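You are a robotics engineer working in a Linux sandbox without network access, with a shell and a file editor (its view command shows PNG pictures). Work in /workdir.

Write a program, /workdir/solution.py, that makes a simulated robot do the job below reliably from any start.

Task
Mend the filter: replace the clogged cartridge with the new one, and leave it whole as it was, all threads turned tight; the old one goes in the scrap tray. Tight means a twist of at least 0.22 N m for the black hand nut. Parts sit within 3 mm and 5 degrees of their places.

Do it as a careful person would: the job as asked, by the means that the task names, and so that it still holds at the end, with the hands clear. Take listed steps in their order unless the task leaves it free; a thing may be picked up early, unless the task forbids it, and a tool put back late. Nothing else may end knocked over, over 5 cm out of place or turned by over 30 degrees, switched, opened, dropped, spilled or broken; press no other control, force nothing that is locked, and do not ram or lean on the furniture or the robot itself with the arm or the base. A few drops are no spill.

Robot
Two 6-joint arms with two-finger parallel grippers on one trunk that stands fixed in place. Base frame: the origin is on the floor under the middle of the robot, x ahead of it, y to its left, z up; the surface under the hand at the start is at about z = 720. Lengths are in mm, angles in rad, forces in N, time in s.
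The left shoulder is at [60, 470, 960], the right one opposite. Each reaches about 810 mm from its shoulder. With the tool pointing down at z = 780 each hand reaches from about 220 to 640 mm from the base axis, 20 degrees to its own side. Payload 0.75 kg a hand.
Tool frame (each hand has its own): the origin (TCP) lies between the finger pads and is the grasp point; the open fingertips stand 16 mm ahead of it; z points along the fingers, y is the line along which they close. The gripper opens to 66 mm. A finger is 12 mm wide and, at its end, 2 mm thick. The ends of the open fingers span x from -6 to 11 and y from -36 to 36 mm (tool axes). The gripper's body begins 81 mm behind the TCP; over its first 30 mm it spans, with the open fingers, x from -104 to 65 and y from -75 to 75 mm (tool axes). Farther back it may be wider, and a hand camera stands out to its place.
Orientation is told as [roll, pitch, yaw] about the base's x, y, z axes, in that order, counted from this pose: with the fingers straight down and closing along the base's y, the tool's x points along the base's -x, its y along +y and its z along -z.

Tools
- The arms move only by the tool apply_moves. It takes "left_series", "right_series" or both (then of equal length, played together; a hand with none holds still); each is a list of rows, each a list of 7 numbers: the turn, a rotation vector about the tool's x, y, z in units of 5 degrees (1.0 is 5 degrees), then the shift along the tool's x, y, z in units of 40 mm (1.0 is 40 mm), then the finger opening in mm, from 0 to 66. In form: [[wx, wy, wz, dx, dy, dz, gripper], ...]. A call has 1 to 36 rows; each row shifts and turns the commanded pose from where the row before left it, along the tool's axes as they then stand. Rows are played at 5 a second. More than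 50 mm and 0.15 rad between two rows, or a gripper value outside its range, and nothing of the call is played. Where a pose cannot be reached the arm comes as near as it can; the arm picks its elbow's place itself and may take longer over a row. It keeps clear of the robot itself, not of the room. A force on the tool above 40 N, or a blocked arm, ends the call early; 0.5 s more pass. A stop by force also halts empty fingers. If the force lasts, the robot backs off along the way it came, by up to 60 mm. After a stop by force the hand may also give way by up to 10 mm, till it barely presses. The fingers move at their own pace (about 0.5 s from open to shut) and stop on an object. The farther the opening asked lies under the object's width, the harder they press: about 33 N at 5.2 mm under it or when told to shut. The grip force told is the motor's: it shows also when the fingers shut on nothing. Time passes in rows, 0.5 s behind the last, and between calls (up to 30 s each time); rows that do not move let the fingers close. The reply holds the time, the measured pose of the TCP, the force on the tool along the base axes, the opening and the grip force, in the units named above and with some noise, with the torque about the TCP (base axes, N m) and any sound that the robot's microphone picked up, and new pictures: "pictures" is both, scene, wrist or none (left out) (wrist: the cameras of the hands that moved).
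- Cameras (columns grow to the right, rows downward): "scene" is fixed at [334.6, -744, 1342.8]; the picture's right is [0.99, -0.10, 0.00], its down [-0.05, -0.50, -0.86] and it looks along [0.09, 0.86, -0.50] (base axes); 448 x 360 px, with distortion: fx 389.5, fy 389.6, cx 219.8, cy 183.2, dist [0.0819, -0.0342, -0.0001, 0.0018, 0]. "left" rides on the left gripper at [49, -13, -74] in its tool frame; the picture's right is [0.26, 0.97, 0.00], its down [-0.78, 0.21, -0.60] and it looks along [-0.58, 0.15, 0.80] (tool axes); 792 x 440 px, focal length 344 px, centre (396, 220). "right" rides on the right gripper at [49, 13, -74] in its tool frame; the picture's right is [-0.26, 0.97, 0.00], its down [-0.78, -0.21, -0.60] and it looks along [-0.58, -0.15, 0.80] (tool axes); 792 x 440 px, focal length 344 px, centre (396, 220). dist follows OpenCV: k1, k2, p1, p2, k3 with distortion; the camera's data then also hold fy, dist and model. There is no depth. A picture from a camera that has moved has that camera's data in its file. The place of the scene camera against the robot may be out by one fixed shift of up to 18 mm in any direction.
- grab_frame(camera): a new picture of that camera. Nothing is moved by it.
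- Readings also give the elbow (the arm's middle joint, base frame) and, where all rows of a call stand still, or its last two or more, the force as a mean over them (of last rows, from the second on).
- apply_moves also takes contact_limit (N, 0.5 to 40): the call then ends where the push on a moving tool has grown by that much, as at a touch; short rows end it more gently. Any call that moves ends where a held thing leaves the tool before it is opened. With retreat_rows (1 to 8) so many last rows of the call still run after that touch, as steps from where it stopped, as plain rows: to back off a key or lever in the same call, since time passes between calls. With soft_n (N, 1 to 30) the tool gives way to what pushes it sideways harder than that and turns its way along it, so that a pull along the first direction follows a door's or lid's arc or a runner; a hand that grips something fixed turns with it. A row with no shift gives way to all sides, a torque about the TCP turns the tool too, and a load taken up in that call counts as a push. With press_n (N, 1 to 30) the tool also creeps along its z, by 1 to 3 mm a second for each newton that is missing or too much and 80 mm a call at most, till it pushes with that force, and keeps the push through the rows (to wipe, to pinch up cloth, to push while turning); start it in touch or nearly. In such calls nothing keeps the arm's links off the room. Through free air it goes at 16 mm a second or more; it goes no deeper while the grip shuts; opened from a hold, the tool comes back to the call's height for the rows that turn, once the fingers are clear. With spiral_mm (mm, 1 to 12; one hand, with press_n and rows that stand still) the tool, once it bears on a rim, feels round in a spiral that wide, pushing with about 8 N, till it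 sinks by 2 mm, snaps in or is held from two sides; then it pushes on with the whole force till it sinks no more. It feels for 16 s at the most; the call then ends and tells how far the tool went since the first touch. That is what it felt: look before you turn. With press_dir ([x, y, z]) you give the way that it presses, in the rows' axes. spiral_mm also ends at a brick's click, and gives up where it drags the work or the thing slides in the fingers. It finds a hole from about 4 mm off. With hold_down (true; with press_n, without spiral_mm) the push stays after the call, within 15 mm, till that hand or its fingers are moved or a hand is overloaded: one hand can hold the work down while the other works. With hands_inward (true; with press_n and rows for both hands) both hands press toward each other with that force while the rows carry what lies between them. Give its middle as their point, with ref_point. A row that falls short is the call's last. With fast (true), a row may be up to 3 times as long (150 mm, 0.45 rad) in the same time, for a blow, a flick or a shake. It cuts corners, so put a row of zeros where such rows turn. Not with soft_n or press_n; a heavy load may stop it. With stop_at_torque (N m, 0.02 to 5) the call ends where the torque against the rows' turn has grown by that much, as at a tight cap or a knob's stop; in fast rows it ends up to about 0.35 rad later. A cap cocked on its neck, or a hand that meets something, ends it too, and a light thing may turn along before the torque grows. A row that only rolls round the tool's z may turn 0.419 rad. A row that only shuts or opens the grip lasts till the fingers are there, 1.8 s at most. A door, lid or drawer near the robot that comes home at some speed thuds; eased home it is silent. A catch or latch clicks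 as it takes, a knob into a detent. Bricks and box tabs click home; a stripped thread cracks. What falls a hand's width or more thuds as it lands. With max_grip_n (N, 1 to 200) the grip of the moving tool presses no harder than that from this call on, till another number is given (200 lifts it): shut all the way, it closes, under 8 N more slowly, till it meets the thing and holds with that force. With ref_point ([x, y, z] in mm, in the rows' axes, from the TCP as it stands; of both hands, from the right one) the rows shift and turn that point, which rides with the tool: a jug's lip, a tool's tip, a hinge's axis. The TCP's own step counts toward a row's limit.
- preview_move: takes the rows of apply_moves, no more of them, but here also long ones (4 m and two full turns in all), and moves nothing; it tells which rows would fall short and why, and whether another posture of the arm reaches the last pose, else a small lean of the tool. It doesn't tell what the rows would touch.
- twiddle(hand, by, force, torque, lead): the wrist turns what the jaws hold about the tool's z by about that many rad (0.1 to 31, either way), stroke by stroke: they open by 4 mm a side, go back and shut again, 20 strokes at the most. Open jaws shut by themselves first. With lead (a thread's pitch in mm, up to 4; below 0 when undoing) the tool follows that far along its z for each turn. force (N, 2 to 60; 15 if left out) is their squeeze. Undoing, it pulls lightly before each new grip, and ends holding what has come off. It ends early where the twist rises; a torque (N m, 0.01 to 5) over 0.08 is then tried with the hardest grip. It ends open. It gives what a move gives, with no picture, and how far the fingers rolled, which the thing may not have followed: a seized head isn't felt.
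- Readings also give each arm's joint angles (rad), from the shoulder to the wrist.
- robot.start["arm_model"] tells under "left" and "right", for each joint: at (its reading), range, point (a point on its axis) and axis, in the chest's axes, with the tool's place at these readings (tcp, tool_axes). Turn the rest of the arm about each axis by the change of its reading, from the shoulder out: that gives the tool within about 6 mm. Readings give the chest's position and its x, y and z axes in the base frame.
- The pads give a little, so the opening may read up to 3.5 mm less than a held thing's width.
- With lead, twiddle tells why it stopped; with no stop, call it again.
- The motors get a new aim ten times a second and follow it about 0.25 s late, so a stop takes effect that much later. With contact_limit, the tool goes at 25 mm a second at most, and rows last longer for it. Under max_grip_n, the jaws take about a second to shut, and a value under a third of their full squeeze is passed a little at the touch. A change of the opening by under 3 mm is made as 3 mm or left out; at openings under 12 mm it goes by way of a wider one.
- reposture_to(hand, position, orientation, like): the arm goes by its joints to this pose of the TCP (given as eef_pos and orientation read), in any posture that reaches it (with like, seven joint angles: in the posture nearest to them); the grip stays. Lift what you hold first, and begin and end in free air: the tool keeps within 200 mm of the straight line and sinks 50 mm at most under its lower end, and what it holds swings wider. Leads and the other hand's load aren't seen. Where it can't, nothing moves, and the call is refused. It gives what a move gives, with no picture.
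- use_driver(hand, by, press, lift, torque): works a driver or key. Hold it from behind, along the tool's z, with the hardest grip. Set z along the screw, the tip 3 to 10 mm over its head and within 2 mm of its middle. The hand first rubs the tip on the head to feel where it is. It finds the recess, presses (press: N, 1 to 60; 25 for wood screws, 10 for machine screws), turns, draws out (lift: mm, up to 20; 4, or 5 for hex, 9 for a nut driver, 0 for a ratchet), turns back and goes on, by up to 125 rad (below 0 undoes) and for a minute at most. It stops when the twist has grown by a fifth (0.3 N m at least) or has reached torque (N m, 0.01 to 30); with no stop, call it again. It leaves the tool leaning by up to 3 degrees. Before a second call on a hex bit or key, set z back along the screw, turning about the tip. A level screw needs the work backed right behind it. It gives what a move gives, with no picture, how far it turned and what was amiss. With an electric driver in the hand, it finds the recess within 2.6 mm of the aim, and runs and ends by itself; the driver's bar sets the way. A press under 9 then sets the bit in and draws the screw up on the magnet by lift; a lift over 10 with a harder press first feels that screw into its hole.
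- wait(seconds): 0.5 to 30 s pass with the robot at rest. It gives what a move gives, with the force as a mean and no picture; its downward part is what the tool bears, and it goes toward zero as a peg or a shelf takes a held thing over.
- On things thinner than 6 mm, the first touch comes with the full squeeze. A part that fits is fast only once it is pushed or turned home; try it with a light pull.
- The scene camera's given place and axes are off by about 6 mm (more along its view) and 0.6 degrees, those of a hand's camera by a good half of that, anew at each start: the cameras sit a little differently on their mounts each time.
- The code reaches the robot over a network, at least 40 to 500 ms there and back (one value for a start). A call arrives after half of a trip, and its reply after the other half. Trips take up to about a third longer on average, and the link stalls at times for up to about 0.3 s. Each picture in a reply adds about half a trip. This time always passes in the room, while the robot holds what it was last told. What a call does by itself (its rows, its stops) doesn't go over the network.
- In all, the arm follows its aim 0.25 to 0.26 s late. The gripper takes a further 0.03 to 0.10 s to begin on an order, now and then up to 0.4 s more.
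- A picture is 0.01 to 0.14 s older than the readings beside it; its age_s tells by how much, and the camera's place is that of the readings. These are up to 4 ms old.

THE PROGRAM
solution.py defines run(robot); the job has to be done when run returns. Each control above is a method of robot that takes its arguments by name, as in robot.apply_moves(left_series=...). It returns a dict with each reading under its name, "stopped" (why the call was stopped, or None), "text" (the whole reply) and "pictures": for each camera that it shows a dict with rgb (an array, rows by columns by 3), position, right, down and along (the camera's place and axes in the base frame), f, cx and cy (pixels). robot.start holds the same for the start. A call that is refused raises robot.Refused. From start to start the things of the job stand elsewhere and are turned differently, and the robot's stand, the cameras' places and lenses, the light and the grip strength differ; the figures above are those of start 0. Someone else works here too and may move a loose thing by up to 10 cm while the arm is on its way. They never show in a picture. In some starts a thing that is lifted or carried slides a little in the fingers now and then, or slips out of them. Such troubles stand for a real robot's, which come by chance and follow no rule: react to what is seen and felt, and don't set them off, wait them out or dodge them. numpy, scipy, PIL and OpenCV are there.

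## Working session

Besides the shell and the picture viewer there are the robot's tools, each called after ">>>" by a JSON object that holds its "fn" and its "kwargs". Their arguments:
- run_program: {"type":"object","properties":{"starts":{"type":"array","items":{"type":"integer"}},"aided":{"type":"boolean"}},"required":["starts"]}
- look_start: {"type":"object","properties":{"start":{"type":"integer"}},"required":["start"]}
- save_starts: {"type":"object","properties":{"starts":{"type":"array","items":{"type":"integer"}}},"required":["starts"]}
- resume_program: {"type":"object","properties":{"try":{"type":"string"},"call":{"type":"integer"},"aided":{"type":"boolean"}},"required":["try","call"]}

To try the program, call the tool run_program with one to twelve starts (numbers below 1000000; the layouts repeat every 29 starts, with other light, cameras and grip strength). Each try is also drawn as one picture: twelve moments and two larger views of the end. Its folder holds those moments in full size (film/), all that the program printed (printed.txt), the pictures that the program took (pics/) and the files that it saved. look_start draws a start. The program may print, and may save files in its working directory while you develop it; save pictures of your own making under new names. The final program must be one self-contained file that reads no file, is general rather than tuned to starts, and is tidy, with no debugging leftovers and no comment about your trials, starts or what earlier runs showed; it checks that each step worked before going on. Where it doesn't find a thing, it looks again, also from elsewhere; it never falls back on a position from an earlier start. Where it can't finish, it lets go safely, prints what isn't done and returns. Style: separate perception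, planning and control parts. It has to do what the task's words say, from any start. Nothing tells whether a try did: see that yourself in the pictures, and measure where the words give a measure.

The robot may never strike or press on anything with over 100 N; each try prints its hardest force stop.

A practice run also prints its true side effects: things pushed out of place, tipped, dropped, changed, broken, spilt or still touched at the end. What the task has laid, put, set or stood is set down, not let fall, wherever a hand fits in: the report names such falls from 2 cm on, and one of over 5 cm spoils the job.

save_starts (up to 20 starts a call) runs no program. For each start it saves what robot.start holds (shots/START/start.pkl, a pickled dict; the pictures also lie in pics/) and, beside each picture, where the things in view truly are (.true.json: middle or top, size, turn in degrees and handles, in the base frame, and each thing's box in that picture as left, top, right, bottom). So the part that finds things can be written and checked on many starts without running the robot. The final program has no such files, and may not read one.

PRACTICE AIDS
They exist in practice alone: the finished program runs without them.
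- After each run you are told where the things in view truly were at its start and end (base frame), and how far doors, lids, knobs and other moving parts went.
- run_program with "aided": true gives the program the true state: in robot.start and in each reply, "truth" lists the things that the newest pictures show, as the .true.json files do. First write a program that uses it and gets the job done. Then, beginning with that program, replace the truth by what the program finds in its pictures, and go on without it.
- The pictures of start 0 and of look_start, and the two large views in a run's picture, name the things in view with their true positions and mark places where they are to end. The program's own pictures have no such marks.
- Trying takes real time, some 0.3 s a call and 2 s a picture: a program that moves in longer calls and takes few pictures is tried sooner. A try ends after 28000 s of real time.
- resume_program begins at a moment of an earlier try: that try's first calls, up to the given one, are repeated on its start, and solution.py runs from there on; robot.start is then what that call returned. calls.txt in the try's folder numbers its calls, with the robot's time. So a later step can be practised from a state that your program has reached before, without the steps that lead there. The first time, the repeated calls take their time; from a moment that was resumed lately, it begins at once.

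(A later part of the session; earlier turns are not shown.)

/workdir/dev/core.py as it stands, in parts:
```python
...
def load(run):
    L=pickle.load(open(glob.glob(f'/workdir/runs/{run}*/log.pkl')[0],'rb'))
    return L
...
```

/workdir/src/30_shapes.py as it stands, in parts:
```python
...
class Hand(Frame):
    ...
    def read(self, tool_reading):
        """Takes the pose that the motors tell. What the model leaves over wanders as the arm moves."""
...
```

>>> {"fn": "run_program", "kwargs": {"starts": [3011,3018,3019,3020,3021,3022,3023,3024], "aided": true}}

```text
start 3011: the program ran to its end; ended at 527 s after 333 calls; force stops 0; side effects: none; picture: runs/050_start3011/film.png
truly, at the start (base frame, mm): water filter base middle [390.0, 3.0, 797.0], turned -67.0 degrees; new cartridge middle [609.0, -183.0, 770.0], turned -111.0 degrees; clear filter housing middle [365.0, 39.0, 805.0], turned -67.0 degrees; black hand nut middle [365.0, 39.0, 877.0], turned -67.0 degrees; clogged cartridge middle [365.0, 39.0, 804.0], turned -67.0 degrees; filter scrap top [510.0, 240.0, 724.0], turned -87.0 degrees; scrap tray middle [510.0, 240.0, 737.0], turned -87.0 degrees
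truly, at the end (base frame, mm): water filter base middle [388.0, 5.0, 797.0], turned -65.0 degrees; new cartridge middle [609.0, -183.0, 770.0], turned -111.0 degrees; clear filter housing middle [279.0, 170.0, 750.0], turned -45.0 degrees; clogged cartridge middle [362.0, 39.0, 804.0], turned -65.0 degrees; filter scrap top [510.0, 240.0, 724.0], turned -87.0 degrees; scrap tray middle [510.0, 240.0, 737.0], turned -87.0 degrees
settles [7 2 5 7 1 7] calls 326 t 526.7
The DROP [288, 205, 915] #176 | The found [273, 170, 745] t91 true [279, 170, 750] t90 | Trouble: the fingers do not go round the housing | Trouble: the fingers do not go round the housing | Trouble: the fingers do not go round the housing | Trouble: the fingers do not go round the housing | Trouble: the fingers do not go round the housing | Trouble: the fingers do not go round the housing | Trouble: the fingers do not go round the housing | Trouble: the left arm was stopped: stopped in row 1 (left hand): the arm was blocked (hand on the robot's body); the commanded pose is now the measured one | Not the left arm was stopped: stopped in row 1 (left hand): the arm was blocked (hand on the robot's body); the commanded pose is now the measured one
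AT ['#177', '#203', '#221', '#240', '#259', '#278', '#297', '#316']

start 3018: the program ran to its end; ended at 847 s after 328 calls; force stops 0; side effects: filter housing on the floor; picture: runs/050_start3018/film.png
truly, at the start (base frame, mm): water filter base middle [434.0, 51.0, 797.0], turned -76.0 degrees; new cartridge middle [611.0, -107.0, 770.0], turned -146.0 degrees; clear filter housing middle [415.0, 91.0, 805.0], turned -76.0 degrees; black hand nut middle [415.0, 91.0, 877.0], turned -76.0 degrees; clogged cartridge middle [415.0, 91.0, 804.0], turned -76.0 degrees; filter scrap top [610.0, 240.0, 724.0], turned -87.0 degrees; scrap tray middle [610.0, 240.0, 737.0], turned -87.0 degrees
truly, at the end (base frame, mm): water filter base middle [433.0, 52.0, 797.0], turned -77.0 degrees; new cartridge middle [611.0, -107.0, 770.0], turned -146.0 degrees; clear filter housing middle [302.0, 238.0, 30.0], turned -43.0 degrees; black hand nut middle [464.0, 430.0, 733.0], turned 5.0 degrees; clogged cartridge middle [415.0, 91.0, 804.0], turned -77.0 degrees; leaflet middle [850.0, -51.0, 853.0], turned -93.0 degrees; scrap tray middle [610.0, 240.0, 737.0], turned -87.0 degrees
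settles [9 7 1 1] calls 329 t 846.0
The DROP [411, 139, 911] #165 | The found [401, 188, 748] t91 true [407, 181, 765] t107 | Trouble: the housing is not seen | The found [404, 178, 764] t76 true [407, 181, 765] t107 | The DROP [387, 255, 917] #209 | Trouble: the housing cannot be found | Not the housing cannot be found
AT ['#166', '#185', '#210']

start 3019: the program ran to its end; ended at 482 s after 212 calls; force stops 0; side effects: none; picture: runs/050_start3019/film.png
truly, at the start (base frame, mm): water filter base middle [388.0, -73.0, 797.0], turned -86.0 degrees; new cartridge middle [464.0, -262.0, 770.0], turned -143.0 degrees; clear filter housing middle [376.0, -31.0, 805.0], turned -86.0 degrees; black hand nut middle [376.0, -31.0, 877.0], turned -86.0 degrees; clogged cartridge middle [376.0, -31.0, 804.0], turned -86.0 degrees; filter scrap top [560.0, 140.0, 724.0], turned -87.0 degrees; scrap tray middle [560.0, 140.0, 737.0], turned -87.0 degrees
truly, at the end (base frame, mm): water filter base middle [388.0, -73.0, 797.0], turned -85.0 degrees; new cartridge middle [464.0, -262.0, 770.0], turned -143.0 degrees; clear filter housing middle [671.0, -131.0, 750.0], turned 169.0 degrees; black hand nut middle [425.0, -417.0, 733.0], turned -111.0 degrees; clogged cartridge middle [375.0, -30.0, 804.0], turned -85.0 degrees; filter scrap top [560.0, 140.0, 724.0], turned -87.0 degrees; scrap tray middle [560.0, 140.0, 737.0], turned -87.0 degrees; leaflet middle [786.0, -162.0, 853.0], turned -101.0 degrees
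settles [7 5 2 0 0 1] calls 213 t 482.1
The DROP [384, -102, 914] #172 | The found [672, -135, 750] t89 true [671, -131, 750] t90 | The nudge #184 [671, -131, 750] t90 | Trouble: the housing cannot be reached | The nudge #189 [671, -131, 750] t90 | Trouble: the housing cannot be reached | The nudge #193 [671, -131, 750] t90 | Trouble: the housing cannot be reached | The nudge #197 [671, -131, 750] t90 | Trouble: the housing cannot be reached | The nudge #201 [671, -131, 750] t90 | Trouble: the housing cannot be reached | The nudge #205 [671, -131, 750] t90 | Trouble: the housing cannot be reached | The nudge #209 [671, -131, 750] t90 | Trouble: the housing cannot be reached | The nudge #213 [671, -131, 750] t90 | Trouble: the housing cannot be reached | Not the housing cannot be reached
AT ['#173', '#183', '#188', '#192', '#196', '#200', '#204', '#208']

start 3020: the program ran to its end; ended at 731 s after 290 calls; force stops 0; side effects: filter housing on the floor; picture: runs/050_start3020/film.png
truly, at the start (base frame, mm): water filter base middle [434.0, 21.0, 797.0], turned -98.0 degrees; new cartridge middle [541.0, -156.0, 770.0], turned -56.0 degrees; clear filter housing middle [432.0, 65.0, 805.0], turned -98.0 degrees; black hand nut middle [432.0, 65.0, 877.0], turned -98.0 degrees; clogged cartridge middle [432.0, 65.0, 804.0], turned -98.0 degrees; filter scrap top [560.0, 290.0, 724.0], turned -87.0 degrees; scrap tray middle [560.0, 290.0, 737.0], turned -87.0 degrees
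truly, at the end (base frame, mm): water filter base middle [434.0, 22.0, 797.0], turned -98.0 degrees; new cartridge middle [541.0, -156.0, 770.0], turned -56.0 degrees; black hand nut middle [425.0, 480.0, 733.0], turned -28.0 degrees; clogged cartridge middle [431.0, 65.0, 804.0], turned -98.0 degrees; filter scrap top [593.0, 296.0, 724.0], turned -102.0 degrees; leaflet middle [767.0, 103.0, 853.0], turned -93.0 degrees
settles [6 4 1 2 1 1] calls 291 t 730.2
The DROP [363, 204, 914] #175 | Trouble: the housing cannot be found | Not the housing cannot be found
AT ['#176']

start 3021: the program ran to its end; ended at 775 s after 416 calls; force stops 0; side effects: filter housing was dropped, not set down; picture: runs/050_start3021/film.png
truly, at the start (base frame, mm): water filter base middle [511.0, 73.0, 797.0], turned -122.0 degrees; new cartridge middle [413.0, -91.0, 770.0], turned -1.0 degrees; clear filter housing middle [526.0, 114.0, 805.0], turned -122.0 degrees; black hand nut middle [526.0, 114.0, 877.0], turned -122.0 degrees; clogged cartridge middle [526.0, 114.0, 804.0], turned -122.0 degrees; filter scrap top [610.0, 290.0, 724.0], turned -87.0 degrees
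truly, at the end (base frame, mm): water filter base middle [490.0, 91.0, 797.0], turned -121.0 degrees; new cartridge middle [413.0, -91.0, 770.0], turned -1.0 degrees; clear filter housing middle [416.0, 328.0, 779.0], turned 113.0 degrees; black hand nut middle [482.0, 488.0, 733.0], turned -26.0 degrees; clogged cartridge middle [505.0, 132.0, 804.0], turned -121.0 degrees; filter scrap top [642.0, 286.0, 724.0], turned -72.0 degrees; scrap tray middle [642.0, 286.0, 737.0], turned -72.0 degrees
settles [25  5  5  3  0  4] calls 417 t 775.0
The DROP [427, 289, 916] #202 | The found [398, 178, 749] t90 true [402, 178, 750] t90 | The DROP [438, 226, 894] #227 | The found [369, -8, 749] t93 true [371, -10, 750] t90 | The found [442, -344, 747] t92 true [445, -347, 750] t90 | The ok | The found [482, 243, 748] t92 true [483, 241, 750] t90 | The ok
AT ['#203', '#228', '#280', '#355']

start 3022: the program ran to its end; ended at 631 s after 350 calls; force stops 0; side effects: none; picture: runs/050_start3022/film.png
truly, at the start (base frame, mm): water filter base middle [465.0, 19.0, 797.0], turned -78.0 degrees; new cartridge middle [453.0, -216.0, 770.0], turned -22.0 degrees; clear filter housing middle [447.0, 59.0, 805.0], turned -78.0 degrees; black hand nut middle [447.0, 59.0, 877.0], turned -78.0 degrees; clogged cartridge middle [447.0, 59.0, 804.0], turned -78.0 degrees; filter scrap top [510.0, 290.0, 724.0], turned -87.0 degrees; scrap tray middle [510.0, 290.0, 737.0], turned -87.0 degrees
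truly, at the end (base frame, mm): water filter base middle [453.0, 30.0, 797.0], turned -79.0 degrees; new cartridge middle [453.0, -216.0, 770.0], turned -22.0 degrees; clear filter housing middle [279.0, 153.0, 750.0], turned -47.0 degrees; clogged cartridge middle [437.0, 70.0, 804.0], turned -79.0 degrees
settles [ 9  4  2 10  0  7] calls 350 t 630.6
The DROP [318, 192, 916] #187 | The found [279, 147, 746] t91 true [279, 153, 750] t90 | Trouble: the fingers do not go round the housing | Trouble: the fingers do not go round the housing | Trouble: the fingers do not go round the housing | Trouble: the fingers do not go round the housing | Trouble: the fingers do not go round the housing | Trouble: the fingers do not go round the housing | Trouble: the housing is not seen | The found [278, 147, 747] t91 true [279, 153, 750] t90 | Trouble: the fingers do not go round the housing | Not the fingers do not go round the housing
AT ['#188', '#213', '#233', '#253', '#273', '#293', '#313', '#321']

start 3023: the program ran to its end; ended at 709 s after 336 calls; force stops 0; side effects: none; picture: runs/050_start3023/film.png
truly, at the start (base frame, mm): water filter base middle [396.0, 7.0, 797.0], turned -113.0 degrees; new cartridge middle [539.0, -143.0, 770.0], turned 178.0 degrees; clear filter housing middle [405.0, 50.0, 805.0], turned -113.0 degrees; black hand nut middle [405.0, 50.0, 877.0], turned -113.0 degrees; clogged cartridge middle [405.0, 50.0, 804.0], turned -113.0 degrees; filter scrap top [510.0, 240.0, 724.0], turned -87.0 degrees; scrap tray middle [510.0, 240.0, 737.0], turned -87.0 degrees
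truly, at the end (base frame, mm): water filter base middle [397.0, 7.0, 797.0], turned -113.0 degrees; new cartridge middle [539.0, -143.0, 770.0], turned 178.0 degrees; clear filter housing middle [265.0, 176.0, 750.0], turned -41.0 degrees; black hand nut middle [415.0, 455.0, 733.0], turned -73.0 degrees; clogged cartridge middle [405.0, 50.0, 804.0], turned -115.0 degrees; filter scrap top [510.0, 240.0, 724.0], turned -87.0 degrees
settles [15  3  2  6  0  5] calls 333 t 708.4
The DROP [389, 66, 909] #168 | The found [403, 46, 826] t0 true [407, 49, 823] t5 | The DROP [295, 219, 891] #220 | The found [262, 169, 746] t91 true [265, 176, 750] t90 | Trouble: the fingers do not go round the housing | Trouble: the fingers do not go round the housing | Trouble: the fingers do not go round the housing | Trouble: the fingers do not go round the housing | Trouble: the left hand has no free way | Trouble: the fingers do not go round the housing | Trouble: the left hand has no free way | Not the left hand has no free way
AT ['#169', '#221', '#246', '#265', '#285', '#305', '#309', '#328']

start 3024: the program ran to its end; ended at 713 s after 293 calls; force stops 0; side effects: none; picture: runs/050_start3024/film.png
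truly, at the start (base frame, mm): water filter base middle [425.0, -204.0, 797.0], turned -60.0 degrees; new cartridge middle [616.0, -230.0, 770.0], turned -1.0 degrees; clear filter housing middle [396.0, -172.0, 805.0], turned -60.0 degrees; black hand nut middle [396.0, -172.0, 877.0], turned -60.0 degrees; clogged cartridge middle [396.0, -172.0, 804.0], turned -60.0 degrees; filter scrap top [560.0, 140.0, 724.0], turned -87.0 degrees; scrap tray middle [560.0, 140.0, 737.0], turned -87.0 degrees
truly, at the end (base frame, mm): water filter base middle [424.0, -203.0, 797.0], turned -59.0 degrees; new cartridge middle [616.0, -230.0, 770.0], turned -1.0 degrees; clear filter housing middle [545.0, -504.0, 779.0], turned 158.0 degrees; black hand nut middle [409.0, -419.0, 733.0], turned -82.0 degrees; clogged cartridge middle [395.0, -171.0, 804.0], turned -59.0 degrees; filter scrap top [560.0, 140.0, 724.0], turned -87.0 degrees; leaflet middle [817.0, -114.0, 853.0], turned -88.0 degrees
settles [11  9  3  1  1  2] calls 294 t 712.1
The DROP [464, -284, 915] #185 | The found [530, -317, 746] t92 true [526, -316, 750] t90 | The DROP [532, -253, 855] #212 | The found [530, -271, 747] t93 true [527, -271, 750] t90 | The ok | The DROP [523, -439, 916] #259 | The found [507, -528, 748] t92 true [502, -528, 750] t90 | The ok
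AT ['#186', '#213', '#260']
```

```bash
cd /workdir; export OMP_NUM_THREADS=1; python3 dev/tr2.py 050_start3011 186 204 housing | cut -c1-150; python3 - <<'E'
exec(open('/workdir/dev/core.py').read())
L=load('050_start3011')
for i in (193,194,199,203):
    if L[i][0]=='apply_moves': print(i,[l[:330] for l in L[i][2]['text'].split('\n') if 'short' in l or 'body' in l or 'clear' in l][:2])
st=pickle.load(open('/workdir/shots/0/start.pkl','rb')); print(st.keys()); print(st['arm_model'].keys(), str(st['arm_model']['left'])[:300])
p=st['pictures']['scene']; im=cv2.resize(p['rgb'][...,::-1],None,fx=2,fy=2,interpolation=cv2.INTER_CUBIC)
im=np.clip(255*(im/255.)**.55,0,255).astype(np.uint8); cv2.imwrite('/workdir/dev/m.png',im[:, :500])
E
```

```text
186 look l T [279 170 750.] y-45 t90 est [274.1 172.8 748.6] l88 h-135
187 l n22 g66 pos [271 278 968.] tilt 0.11 F [-6 5 -2.] gap 65.9 
188 look l T [279 170 750.] y-45 t90 est [273.3 170 745.4] l92 h-133
189 reposture_to
190 l n14 g66 pos [198 107 850.] tilt 0.56 F [-2 11 2.] gap 65.9 
191 look l T [279 170 750.] y-45 t90 est [275.3 173.9 747.8] l89 h-134
192 reposture_to
193 l n6 g66 pos [199 105 849.] tilt 0.56 F [-0 6 3.] gap 65.9 
194 look l T [279 170 750.] y-45 t90 est [275.1 174 747.8] l89 h-134
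195 l n4 g66 pos [199 105 848.] tilt 0.56 F [-1 7 1.] gap 65.9 
196 l n4 g66 pos [199 105 848.] tilt 0.56 F [-1 6 2.] gap 65.9 
197 l n4 g66 pos [199 105 848.] tilt 0.56 F [-1 7 2.] gap 65.9 
198 l n4 g66 pos [199 105 848.] tilt 0.56 F [-1 7 3.] gap 65.9 
199 l n4 g66 pos [199 105 848.] tilt 0.56 F [-1 6 2.] gap 65.9 
200 l n13 g66 pos [204 113 846.] tilt 0.55 F [-1 3 2.] gap 65.9 
201 l n4 g66 pos [204 113 846.] tilt 0.55 F [0 2 3.] gap 65.9 
202 l n4 g66 pos [204 113 846.] tilt 0.55 F [-1 2 3.] gap 65.9 
203 l n4 g66 pos [204 113 845.] tilt 0.55 F [-1 3 3.] gap 65.9 
193 ["left hand out of reach, approached as far as the arm can: row 1 (row 1: the arm would meet the robot's body; short by 25.0 mm and 0.052 rad)"]
199 ["left hand out of reach, approached as far as the arm can: row 1 (row 1: the arm would meet the robot's body; short by 9.0 mm and 0.017 rad)"]
203 ["left hand out of reach, approached as far as the arm can: row 1 (row 1: the arm would meet the robot's body; short by 10.0 mm and 0.017 rad)"]
dict_keys(['stopped', 'text', 'clock', 'left_eef_pos', 'left_orientation', 'left_ft_force', 'left_wrist_torque', 'left_finger_gap', 'left_finger_force', 'left_joint angles', 'left_elbow', 'right_eef_pos', 'right_orientation', 'right_ft_force', 'right_wrist_torque', 'right_finger_gap', 'right_finger_force', 'right_joint angles', 'right_elbow', 'chest position', 'chest axes', 'pictures', 'arm_model'])
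dict_keys(['left', 'right']) {'at': [1.07024, 0.39095, 0.00017, 0.9917, -0.00017, 1.77605, 1.06517], 'range': [[-3.05433, 3.05433], [-1.81514, 1.22173], [0.0, 0.0], [0.03491, 3.10669], [-3.05433, 3.05433], [-1.8326, 2.19911], [-3.05433, 3.05433]], 'point': [[60.0, 470.0, -48.0], [60.0, 470.0, 0.0], [60.0, 470.0, 0.0], [141.3, 3
```

View /workdir/dev/m.png

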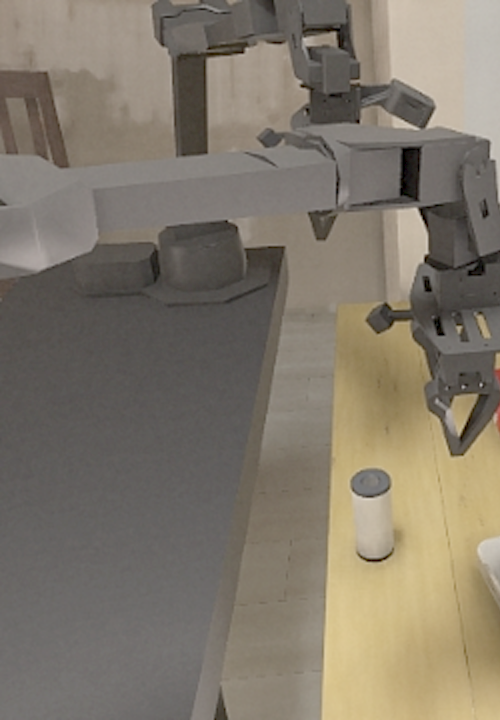

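```bash
cd /workdir && ls && wc -l src/*.py && diff -rq src bak/src_1230d && echo same; ls runs | tail -15
```

```text
bak
dev
pics
runs
shots
solution.py
src
start0
   134 src/10_geometry.py
   106 src/20_estimation.py
   194 src/30_shapes.py
   493 src/40_perception.py
   211 src/50_control.py
   417 src/60_planning.py
   115 src/70_job.py
   272 src/72_handling.py
   171 src/74_threading.py
   114 src/80_main.py
  2227 total
same
049_start4017
049_start4018
049_start4019
049_start4020
049_start4021
049_start4022
049_start4023
050_start3011
050_start3018
050_start3019
050_start3020
050_start3021
050_start3022
050_start3023
050_start3024
```

```bash
cd /workdir && cat src/60_planning.py
```

```text
# ======================================================================================
# Planning: reach, clearance, viewpoints, grasps, free places and ways
# ======================================================================================

JOINT_RANGE = np.array([[-2.9, -1.0, ELBOW_STRAIGHT + 0.28, -2.9, 0.3, -2.93], [2.9, 1.1, 2.7, 2.9, 2.09, 2.93]])
REST = {"left": tool_pose((270, 320, 1060), -0.62, 0.2), "right": tool_pose((270, -320, 1060), 0.62, 0.2)}
CARRY_LEVEL = TABLE + ROD_TOP + 14  # the underside of a carried thing clears everything that stands about
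GRIP_HEIGHT = {"nut": 22.0, "housing": 92.0, "base": 102.0, "old cartridge": 76.0, "new cartridge": 76.0}
GRIP_TILTS = (0.15, 0.3, 0.45, 0.6, 0.75, 0.9, 1.05)
TIPPING_TILTS = (-0.75, -0.6, -0.45, -0.3, -0.15, 0.0, 0.15, 0.3, 0.45, 0.6, 0.75)
TURNING_RANGE = 566.0  # from a shoulder, within which an upright hand can turn the nut and lift it


def reachable(hand, *tools, slack=0.0):
    return all((JOINT_RANGE[0] - slack < joints).all() and (joints < JOINT_RANGE[1] + slack).all()
               for joints in map(hand.reading_for, tools))


def awkwardness(hand, tool):
    """Grows as the wrist is twisted or the elbow stretched; infinite out of reach."""
    if not reachable(hand, tool):
        return np.inf
    joints = hand.reading_for(tool)
    return 0.4 * abs(joints[3]) + 0.1 * abs(joints[5]) + 1.5 * max(0.0, 0.75 + ELBOW_STRAIGHT - joints[2])


def heading_to(hand, point):
    return bearing(SHOULDER[hand.name], point)


def range_to(hand, point):
    return np.hypot(*(point[:2] - SHOULDER[hand.name][:2]))


def backed(tool, distance):
    return tool @ pose(UP * -distance)


def looking_at(hand, point, distance, tilt, swing=0.0):
    """A tool pose that shows a point in the open part of the picture, between the fingertips."""
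    sight = CAMERA_MOUNT[hand.name][:3, :3] @ [0, -0.15, 1]
    tool = tool_pose((0, 0, 0), heading_to(hand, point) + swing, tilt)
    return pose(point - apply(tool, CAMERA_MOUNT[hand.name][:3, 3] + sight * distance)) @ tool


def entry_depth(thing):
    """How far the tool is drawn back from its grasp for the fingertips to be clear of the thing."""
    return thing.height - GRIP_HEIGHT[thing.name] + 28


def grip_angle(grasp):
    """The tilt that the hand has in a grasp (its pose in the thing's frame) while the thing is upright."""
    return np.pi - lean(grasp)


def release_lean(thing, grasp):
    """The least lean at which a thing can be put down without the hand meeting the table.

    A toppled thing may have to be stood up in stages, by way of the leans near which it rests.
    """
    if thing.name == "nut":
        return next((angle for angle in (0.0, 1.0, 1.75) if grip_angle(grasp) - angle <= 0.87), np.pi)
    return 0.0 if grip_angle(grasp) <= 1.35 and grasp[2, 3] > GRIP_HEIGHT[thing.name] - 15 else 1.57


def stands_in(thing, grasp, tilts=GRIP_TILTS):
    """Whether a grasp is one with which a thing can be stood upright among others."""
    return grip_angle(grasp) < max(tilts) + 0.12 and not release_lean(thing, grasp)


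def toppled_grasps(thing, frame):
    """The (effort, tool) in which the fingers can close on a thing that lies in a pose. A tube offers its length."""
    heights, rolls = [GRIP_HEIGHT[thing.name]], [0.0]
    if thing.name != "nut":
        heights, rolls = heights + [thing.height / 2, 20.0], [0.0, 0.3, -0.3, 0.6, -0.6]
    count = 12 if lean(frame) > 2.6 else 2
    headings = bearing((0, 0), frame[:3, 2]) + np.arange(count) * 2 * np.pi / count
    fingers = np.vstack([part.points for part in hand_parts(66.0)[2:]])
    for height, roll, heading, tilt in product(heights, rolls, headings, TIPPING_TILTS):
        tool = pose(apply(frame, UP * height), frame[:3, 2] * roll) @ tool_pose((0, 0, 0), heading, tilt)
        back = max(0.0, TABLE + 4 - apply(tool, fingers)[:, 2].min()) / -tool[2, 2]
        if back < 10 or not roll:
            yield tilt ** 2 + 2 * roll ** 2 + 0.003 * abs(height - thing.height / 2), backed(tool, back)


def within_reach(hand, tool):
    """The pose, drawn towards the shoulder as far as is needed; if that does not help, with the joints held back."""
    for distance in range(0, 240, 12):
        nearer = pose(rot(UP * heading_to(hand, tool[:3, 3])) @ [-distance, 0, 0]) @ tool
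        if reachable(hand, nearer):
            return nearer
    return hand.pose_at(np.clip(hand.reading_for(tool), JOINT_RANGE[0] + 0.01, JOINT_RANGE[1] - 0.01))


def sweep(hand, *corners):
    """Poses from corner to corner: on straight ways, with the last joint kept off its stop, or else by the joints."""
    path = []
    for start, end in zip(corners, corners[1:]):
        first, last = hand.reading_for(start), hand.reading_for(end)
        roll = last[5] - first[5]
        unrolled = end @ pose(turn=UP * -roll)
        count = max(len(line(start, unrolled)), int(abs(roll) / 0.12) + 1)
        leg = [blend(start, unrolled, share) @ pose(turn=UP * roll * share) for share in np.linspace(0, 1, count + 1)]
        if not reachable(hand, *leg, slack=0.05):
            leg = [hand.pose_at(joints) for joints in np.linspace(first, last, 2 * count + 1)]
        path += leg[1:]
    return path


def separation(body, frames, other):
    """The least distance from a thing or a hand of a body, given as (pose, part) pairs, at any of its poses."""
    frame, parts = other.pose(), other.parts
    skin = np.vstack([apply(place, part.skin) for place, part in body])
    skin = np.vstack([apply(inverse(frame) @ one, skin) for one in frames])
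    other_skin = np.vstack([part.skin for part in parts])
    other_skin = np.vstack([apply(inverse(one) @ frame, other_skin) for one in frames])
    return min([part.distances(skin).max(1).min() for part in parts]
               + [part.distances(apply(inverse(place), other_skin)).max(1).min() for place, part in body])


class Place:
    """Where a thing is to rest, and at what lean: an offset from the thing that bears it, or a point on the table."""

    def __init__(self, support, offset, leaning=0.0):
        self.support, self.offset, self.leaning = support, np.array(offset, float), leaning
        self.on_rod = support is not None and support.name == "base"
        self.in_tray = support is not None and support.name == "tray"

    def position(self):
        return apply(self.support.pose(), self.offset) if self.support else self.offset

    def posture(self, thing, grasp):
        """A held thing's pose against an upright frame at the place; it leans so that the hand is raised.

        Scrap that has been picked up lying is laid in its tray.
        """
        leaning = 1.57 if self.in_tray and not stands_in(thing, grasp) else self.leaning
        turns = [rot(grasp[:3, 1] * side * leaning) for side in (1, -1)]
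        return thing.resting(min(turns, key=lambda turn: turn[2] @ grasp[:3, 2]))

    def headroom(self):
        """How far a thing has to go straight up to be free of the place."""
        return CARRY_LEVEL - self.position()[2] if self.on_rod else 45.0


def place_of(thing):
    return Place(thing.parent, thing.local[:3, 3])


class Planner:
    def __init__(self, scene):
        self.scene = scene

    # ---- clearance and ways ----

    def clearance(self, hand, tools, ignore=(), gap=None):
        """The least distance of the hand and its load, at any of the poses, from all other things."""
        held = [thing for thing in self.scene.things.values() if thing.parent is hand]
        own = [(pose(), part) for part in hand_parts(gap or hand.gap)]
        own += [(thing.local, part) for thing in held if thing not in ignore for part in thing.parts]
        skin = np.vstack([apply(frame, part.skin) for frame, part in own])
        least = self.scene.table.room(np.vstack([apply(tool, skin) for tool in tools]))
        for other in self.scene.solids():
            if other is not hand and other not in held and other not in ignore:
                least = min(least, separation(own, tools, other) - (25 if isinstance(other, Hand) else 0))
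        return least

    def way_out(self, hand):
        """Poses that lead up and away if the hand stands too close to something for a route to begin; else none."""
        here = hand.pose()
        for share in (0.15, 0.3, 0.45) if self.clearance(hand, [here]) < 2 else ():
            end = within_reach(hand, blend(raised(here, 250 * share), REST[hand.name], share))
            if self.clearance(hand, [end]) > 5:
                return sweep(hand, here, end)
        return []

    def route(self, hand, goal):
        """Poses from here to the goal: straight if that is clear, else over the top. None if there is no way."""
        way_out = self.way_out(hand)
        start = way_out[-1] if way_out else hand.pose()
        at_ends, top = self.clearance(hand, [start, goal]) - 1, max(start[2, 3], goal[2, 3])
        if at_ends < 1 or not reachable(hand, goal):
            return None
        for margin, height in product((min(25, at_ends), min(10, at_ends / 2)), [None, *np.arange(top, 1140, 35)]):
            corners = [start, goal]
            if height:
                corners[1:1] = [within_reach(hand, raised(end, height - end[2, 3])) for end in corners]
            path = sweep(hand, *corners)
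            if reachable(hand, *path, slack=0.05) and self.clearance(hand, path) >= margin:
                return way_out + path
        return None

    def way_over(self, hand, load, goal):
        """A route to the goal on which a load is first raised to the carrying level, and above it if that can be."""
        start = hand.pose()
        high = within_reach(hand, raised(start, max(0.0, CARRY_LEVEL - load.position()[2])))
        for extra in (25, 12, 0):
            up = sweep(hand, start, raised(high, extra))
            over = sweep(hand, raised(high, extra), raised(goal, extra), goal)
            if reachable(hand, *up, *over, slack=0.05) and self.clearance(hand, over) > 9:
                return up + over
        return self.route(hand, goal)

    def way_to_view(self, hand, point, distance, tilt, swing=0.0, margin=30.0):
        """A route to the viewpoint nearest to the wished one that can be had."""
        for farther in (0, 30, 60, 100, 150, 220):
            for more in (0, 0.12, -0.12, 0.25, -0.25, 0.4):
                tool = looking_at(hand, point, distance + farther, tilt + more, swing)
                if reachable(hand, tool) and tool[2, 3] > 915 and self.clearance(hand, [tool]) > margin:
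                    path = self.route(hand, tool)
                    if path:
                        return path
        return None

    # ---- grasps and places ----

    def placing(self, hand, thing, place, grasp=None):
        """The easiest clear way to have a round thing at a place, as it is held or in a given grasp: (cost, tool).

        A thing that is left leaning should point away from the shoulder; so it is easiest to tip up further.
        """
        grasp = inverse(thing.local) if grasp is None else grasp
        spot, posture, options = place.position(), place.posture(thing, grasp), []
        for angle in np.arange(36) * np.pi / 18:
            tool = pose(spot, UP * (heading_to(hand, spot) + angle)) @ posture @ grasp
            if abs(tool[2, 1]) < 0.25 and reachable(hand, tool):
                tools = [tool, backed(tool, entry_depth(thing))] + [raised(tool, place.headroom() / k) for k in (2, 1)]
                outward = rot(UP * angle)[0] @ posture[:3, 2]
                options.append((max(awkwardness(hand, one) for one in tools) + abs(tool[2, 1]) - outward / 2, tools))
        on_spot = [other for other in self.scene.things.values()
                   if other.name in SEATS and other.parent and np.hypot(*(other.position() - spot)[:2]) < 10]
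        on_spot += [place.support] if place.in_tray and lean(posture) > 1 else []
        for cost, tools in sorted(options, key=lambda option: option[0]):
            if cost < np.inf and self.clearance(hand, tools, [thing, *on_spot, *self.scene.hands.values()], 66.0) > 10:
                return cost, tools[0]
        return np.inf, None

    @staticmethod
    def tilts(thing, onward):
        """The tilts at which a thing may be gripped. The nut goes onto the rod in an upright hand, to be turned."""
        if thing.name != "nut":
            return GRIP_TILTS
        return (0.0,) if onward else (0.0, *GRIP_TILTS)

    def suits(self, hand, thing, place, grasp=None):
        """Whether a thing can be put at a place, as it is held or in a given grasp."""
        grasp = inverse(thing.local) if grasp is None else grasp
        return ((place.in_tray or stands_in(thing, grasp, self.tilts(thing, place)))
                and self.placing(hand, thing, place, grasp)[1] is not None)

    def grasp(self, thing, place, onward=None):
        """The easiest (hand, tool) to take a thing from a place with, such that it can be stood at another; or None."""
        best, choice = np.inf, None
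        for hand in self.scene.hands.values():
            for tilt in self.tilts(thing, onward):
                grasp = tool_pose(UP * GRIP_HEIGHT[thing.name], 0, tilt)
                cost, tool = self.placing(hand, thing, place, grasp) if tilt < best else (np.inf, None)
                if onward and cost < np.inf:
                    cost += self.placing(hand, thing, onward, grasp)[0]
                if cost + tilt < best:
                    best, choice = cost + tilt, (hand, tool)
        return choice

    def relaying(self, thing, onward):
        """The (hand, tool) to take a thing with, to put it where it can be taken anew for the onward place; or None."""
        for tilt, hand in product(self.tilts(thing, None), self.scene.hands.values()):
            grasp = tool_pose(UP * GRIP_HEIGHT[thing.name], 0, tilt)
            tool = self.placing(hand, thing, place_of(thing), grasp)[1]
            if tool is not None and self.parking(hand, thing, onward, grasp):
                return hand, tool
        return None

    def lying_holds(self, thing, frame, most_lean, margin):
        """The clear (hand, tool, grasp) on a thing that lies in a pose, to put it down at a lean; the best first."""
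        hands, body, options = list(self.scene.hands.values()), [(pose(), GRIPPER_BODY), (pose(), CAMERA_BODY)], []
        for (effort, tool), hand in product(toppled_grasps(thing, frame), hands):
            grasp, tools = inverse(frame) @ tool, [tool, backed(tool, entry_depth(thing)), raised(tool, 45)]
            leaning = release_lean(thing, grasp)
            if leaning < most_lean:
                cost = effort + max(awkwardness(hand, one) for one in tools) + (grip_angle(grasp) - leaning) ** 2
                options.append((cost + 2 * leaning, hand, tools, grasp))
        for cost, hand, tools, grasp in sorted(options, key=lambda option: option[0]):
            if (cost < np.inf and separation(body, [thing.pose() @ grasp], thing) > 5
                    and self.clearance(hand, tools, [thing, *hands], 66.0) > margin):
                yield hand, tools[0], grasp

    def tipping(self, thing, onward):
        """The easiest (hand, tool) to take a toppled thing with, to put it down as upright as can be; or None."""
        if "cartridge" in thing.name and not any(self.lying_holds(thing, thing.pose(), 1.0, 6)):
            thing.swap_ends()  # they are alike
        for margin in (6, 1):
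            holds = list(islice(self.lying_holds(thing, thing.pose(), lean(thing.pose()) + 0.3, margin), 12))
            for hand, tool, grasp in holds:
                if onward and self.suits(hand, thing, onward, grasp):
                    return hand, tool
            for hand, tool, grasp in holds:
                if self.parking(hand, thing, grasp=grasp):
                    return hand, tool
        return None

    def has_way(self, thing, shift):
        """Whether a thing can slide so far over the table, past the other things."""
        body, ignore = [(pose(), part) for part in thing.parts], self.scene.group(thing)
        frames = [pose(shift * share) @ thing.pose() for share in np.linspace(0.2, 1, 5)]
        return all(separation(body, frames, other) > min(10, separation(body, [thing.pose()], other) - 2)
                   for other in self.scene.things.values() if other.known and other not in ignore)

    def stroking(self, thing, way):
        """The easiest (hand, tool, end) to push a toppled thing along with the tips of the shut fingers; or None.

        The tips rise to the thing's top as they go, so that it rolls under them and does not jam.
        """
        hands, body, options = list(self.scene.hands.values()), [(pose(), part) for part in hand_parts(0.0)], []
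        half = thing.middle()[2] - TABLE
        for hand, swing, tilt, share in product(hands, (0, 0.5, -0.5), GRIP_TILTS[:5], (0.0, 0.35, 0.7)):
            heading = heading_to(hand, thing.middle()) + swing
            amid = backed(tool_pose(thing.middle() + UP * half * share, heading, tilt), 16)
            behind = (pose(-way * back) @ amid for back in range(12, 90, 3))
            tool = next((one for one in behind if separation(body, [one], thing) > 0), None)
            if tool is not None:
                tip = apply(tool, UP * 16) + way * 80 + UP * (half * (1 - share) + 3)
                tools = [tool, backed(tool, entry_depth(thing)), backed(tool_pose(tip, heading, 0.75 * tilt), 16)]
                overhang = max(0.0, -tool[:3, 2] @ way)
                options.append((max(awkwardness(hand, one) for one in tools) + 2 * overhang + share, hand, tools))
        for cost, hand, tools in sorted(options, key=lambda option: option[0]):
            if (cost < np.inf and self.clearance(hand, tools, [thing, *hands], 1.0) > -4
                    and self.clearance(hand, tools[1:2], hands, 66.0) > 3):
                return hand, tools[0], tools[2]
        return None

    def nudging(self, thing):
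        """A stroke, across a toppled thing or along it, towards the nearest place where it can be taken; or None."""
        frame, heading = thing.pose(), bearing((0, 0), thing.pose()[:3, 2])
        for distance, quarter in product((40, 80, 130), (1, 3, 0, 2)):
            way = rot(UP * (heading + quarter * np.pi / 2))[:, 0]
            if (self.scene.table.inland(thing.middle() + way * distance) > 60 and self.has_way(thing, way * distance)
                    and any(self.lying_holds(thing, pose(way * distance) @ frame, lean(frame) + 0.3, 10))):
                plan = self.stroking(thing, way)
                if plan:
                    return plan
        return None

    def leads_on(self, thing, spot, frame, onward):
        """Whether a thing that is put on a spot can be taken again, to be tipped up further or brought onward."""
        if spot.leaning:
            return any(self.lying_holds(thing, frame, spot.leaning - 0.3, 10))
        return self.grasp(thing, spot, onward) is not None

    def free_places(self, thing):
        """The cells of the table, each with a cost for standing a thing there: bare all round, far from the edges."""
        cells = self.scene.table.cells.reshape(-1, 3)
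        room, edge = (10 * cv2.distanceTransform(np.pad(area, 1).astype(np.uint8), cv2.DIST_L2, 5)[1:-1, 1:-1].ravel()
                      for area in (self.scene.table.bare, self.scene.table.top()))
        cost = np.where(room > thing.radius + 22, 0.01 * np.maximum(0, 100 - room), np.inf)
        cost += 0.006 * np.maximum(0, 170 - edge)
        for other in self.scene.things.values():
            if other.known and other is not thing:
                local = apply(inverse(other.pose()), cells)
                apart = np.min([part.distances(local)[:, :16].max(1) for part in other.parts], axis=0)
                cost += np.where(apart > thing.radius + 30, 0.008 * np.maximum(0, 140 - apart), np.inf)
        return cells, cost

    def parking(self, hand, thing, onward=None, grasp=None):
        """The best free place for a hand to put a thing down, from which it can be brought to another; or None."""
        grasp = inverse(thing.local) if grasp is None else grasp
        leaning = release_lean(thing, grasp)
        onward = None if leaning else onward
        cells, crowding = self.free_places(thing)
        cost = crowding + 0.002 * np.linalg.norm(cells - thing.position(), axis=1)
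        cost += 0.003 * np.maximum(0, cells[:, 0] - 480)
        next_hand = min(self.scene.hands.values(), key=lambda one: range_to(one, onward.position())) if onward else hand
        for one in {hand, next_hand}:
            ranges = np.linalg.norm(cells[:, :2] - SHOULDER[one.name][:2], axis=1)
            cost += 0.006 * np.maximum(0, np.maximum(350 - ranges, ranges - (410 if leaning else 490)))
        for passed_over in range(25, 105, 2):
            best = cost.argmin()
            spot = Place(None, cells[best], leaning)
            effort, tool = self.placing(hand, thing, spot, grasp) if cost[best] < np.inf else (np.inf, None)
            if effort < 1.2:
                frame = tool @ inverse(grasp)
                ends = apply(frame, np.outer([thing.radius, thing.height - thing.radius], UP))
                under = [np.linalg.norm(cells - end, axis=1).argmin() for end in ends]
                if crowding[under].max() < np.inf and self.leads_on(thing, spot, frame, onward):
                    return spot
            cost[np.linalg.norm(cells - cells[best], axis=1) < passed_over] = np.inf
        return None

    # ---- shifting the whole filter ----

    def shifts_into_range(self):
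        """Ways to shift the filter after which an upright hand reaches its nut, the shortest first."""
        foot, shifts = self.scene.things["base"].position(), []
        for hand, aside in product(self.scene.hands.values(), (0.0, 0.3, -0.3, 0.6, -0.6)):
            distance = (range_to(hand, foot) - TURNING_RANGE + 18) / np.cos(aside)
            shifts.append(rot(UP * (heading_to(hand, foot) + aside)) @ [-distance, 0, 0])
        return sorted(shifts, key=np.linalg.norm)

    def shifting(self, shifts):
        """The (hand, tool, shift) to slide the filter with, by the first shift that has room; or None.

        The pads are a hinge about the line on which they close, so the pull should go nearly along that line.
        """
        base = self.scene.things["base"]
        centre = base.position() + UP * GRIP_HEIGHT["base"]
        whole, shifts = self.scene.group(base), [shift for shift in shifts if self.has_way(base, shift)]
        for swings, shift in product(((1.05, -1.05, 0.8, -0.8), (0.5, -0.5, 0.0)), shifts):
            hand = min(self.scene.hands.values(), key=lambda one: range_to(one, centre + shift / 2))
            outward = shift * np.sign(shift @ (centre - SHOULDER[hand.name]))
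            for swing, tilt in product(swings, (0.45, 0.6, 0.3)):  # a tilted hand keeps the elbow bent
                tool = tool_pose(centre, bearing((0, 0), outward) + swing, tilt)
                tools = [tool, backed(tool, entry_depth(base)), pose(shift) @ tool]
                if (max(awkwardness(hand, one) for one in tools) < 0.6
                        and self.clearance(hand, tools[:2], [*whole[1:], *self.scene.hands.values()], 66.0) > 5):
                    return hand, tool, shift
        return None
```

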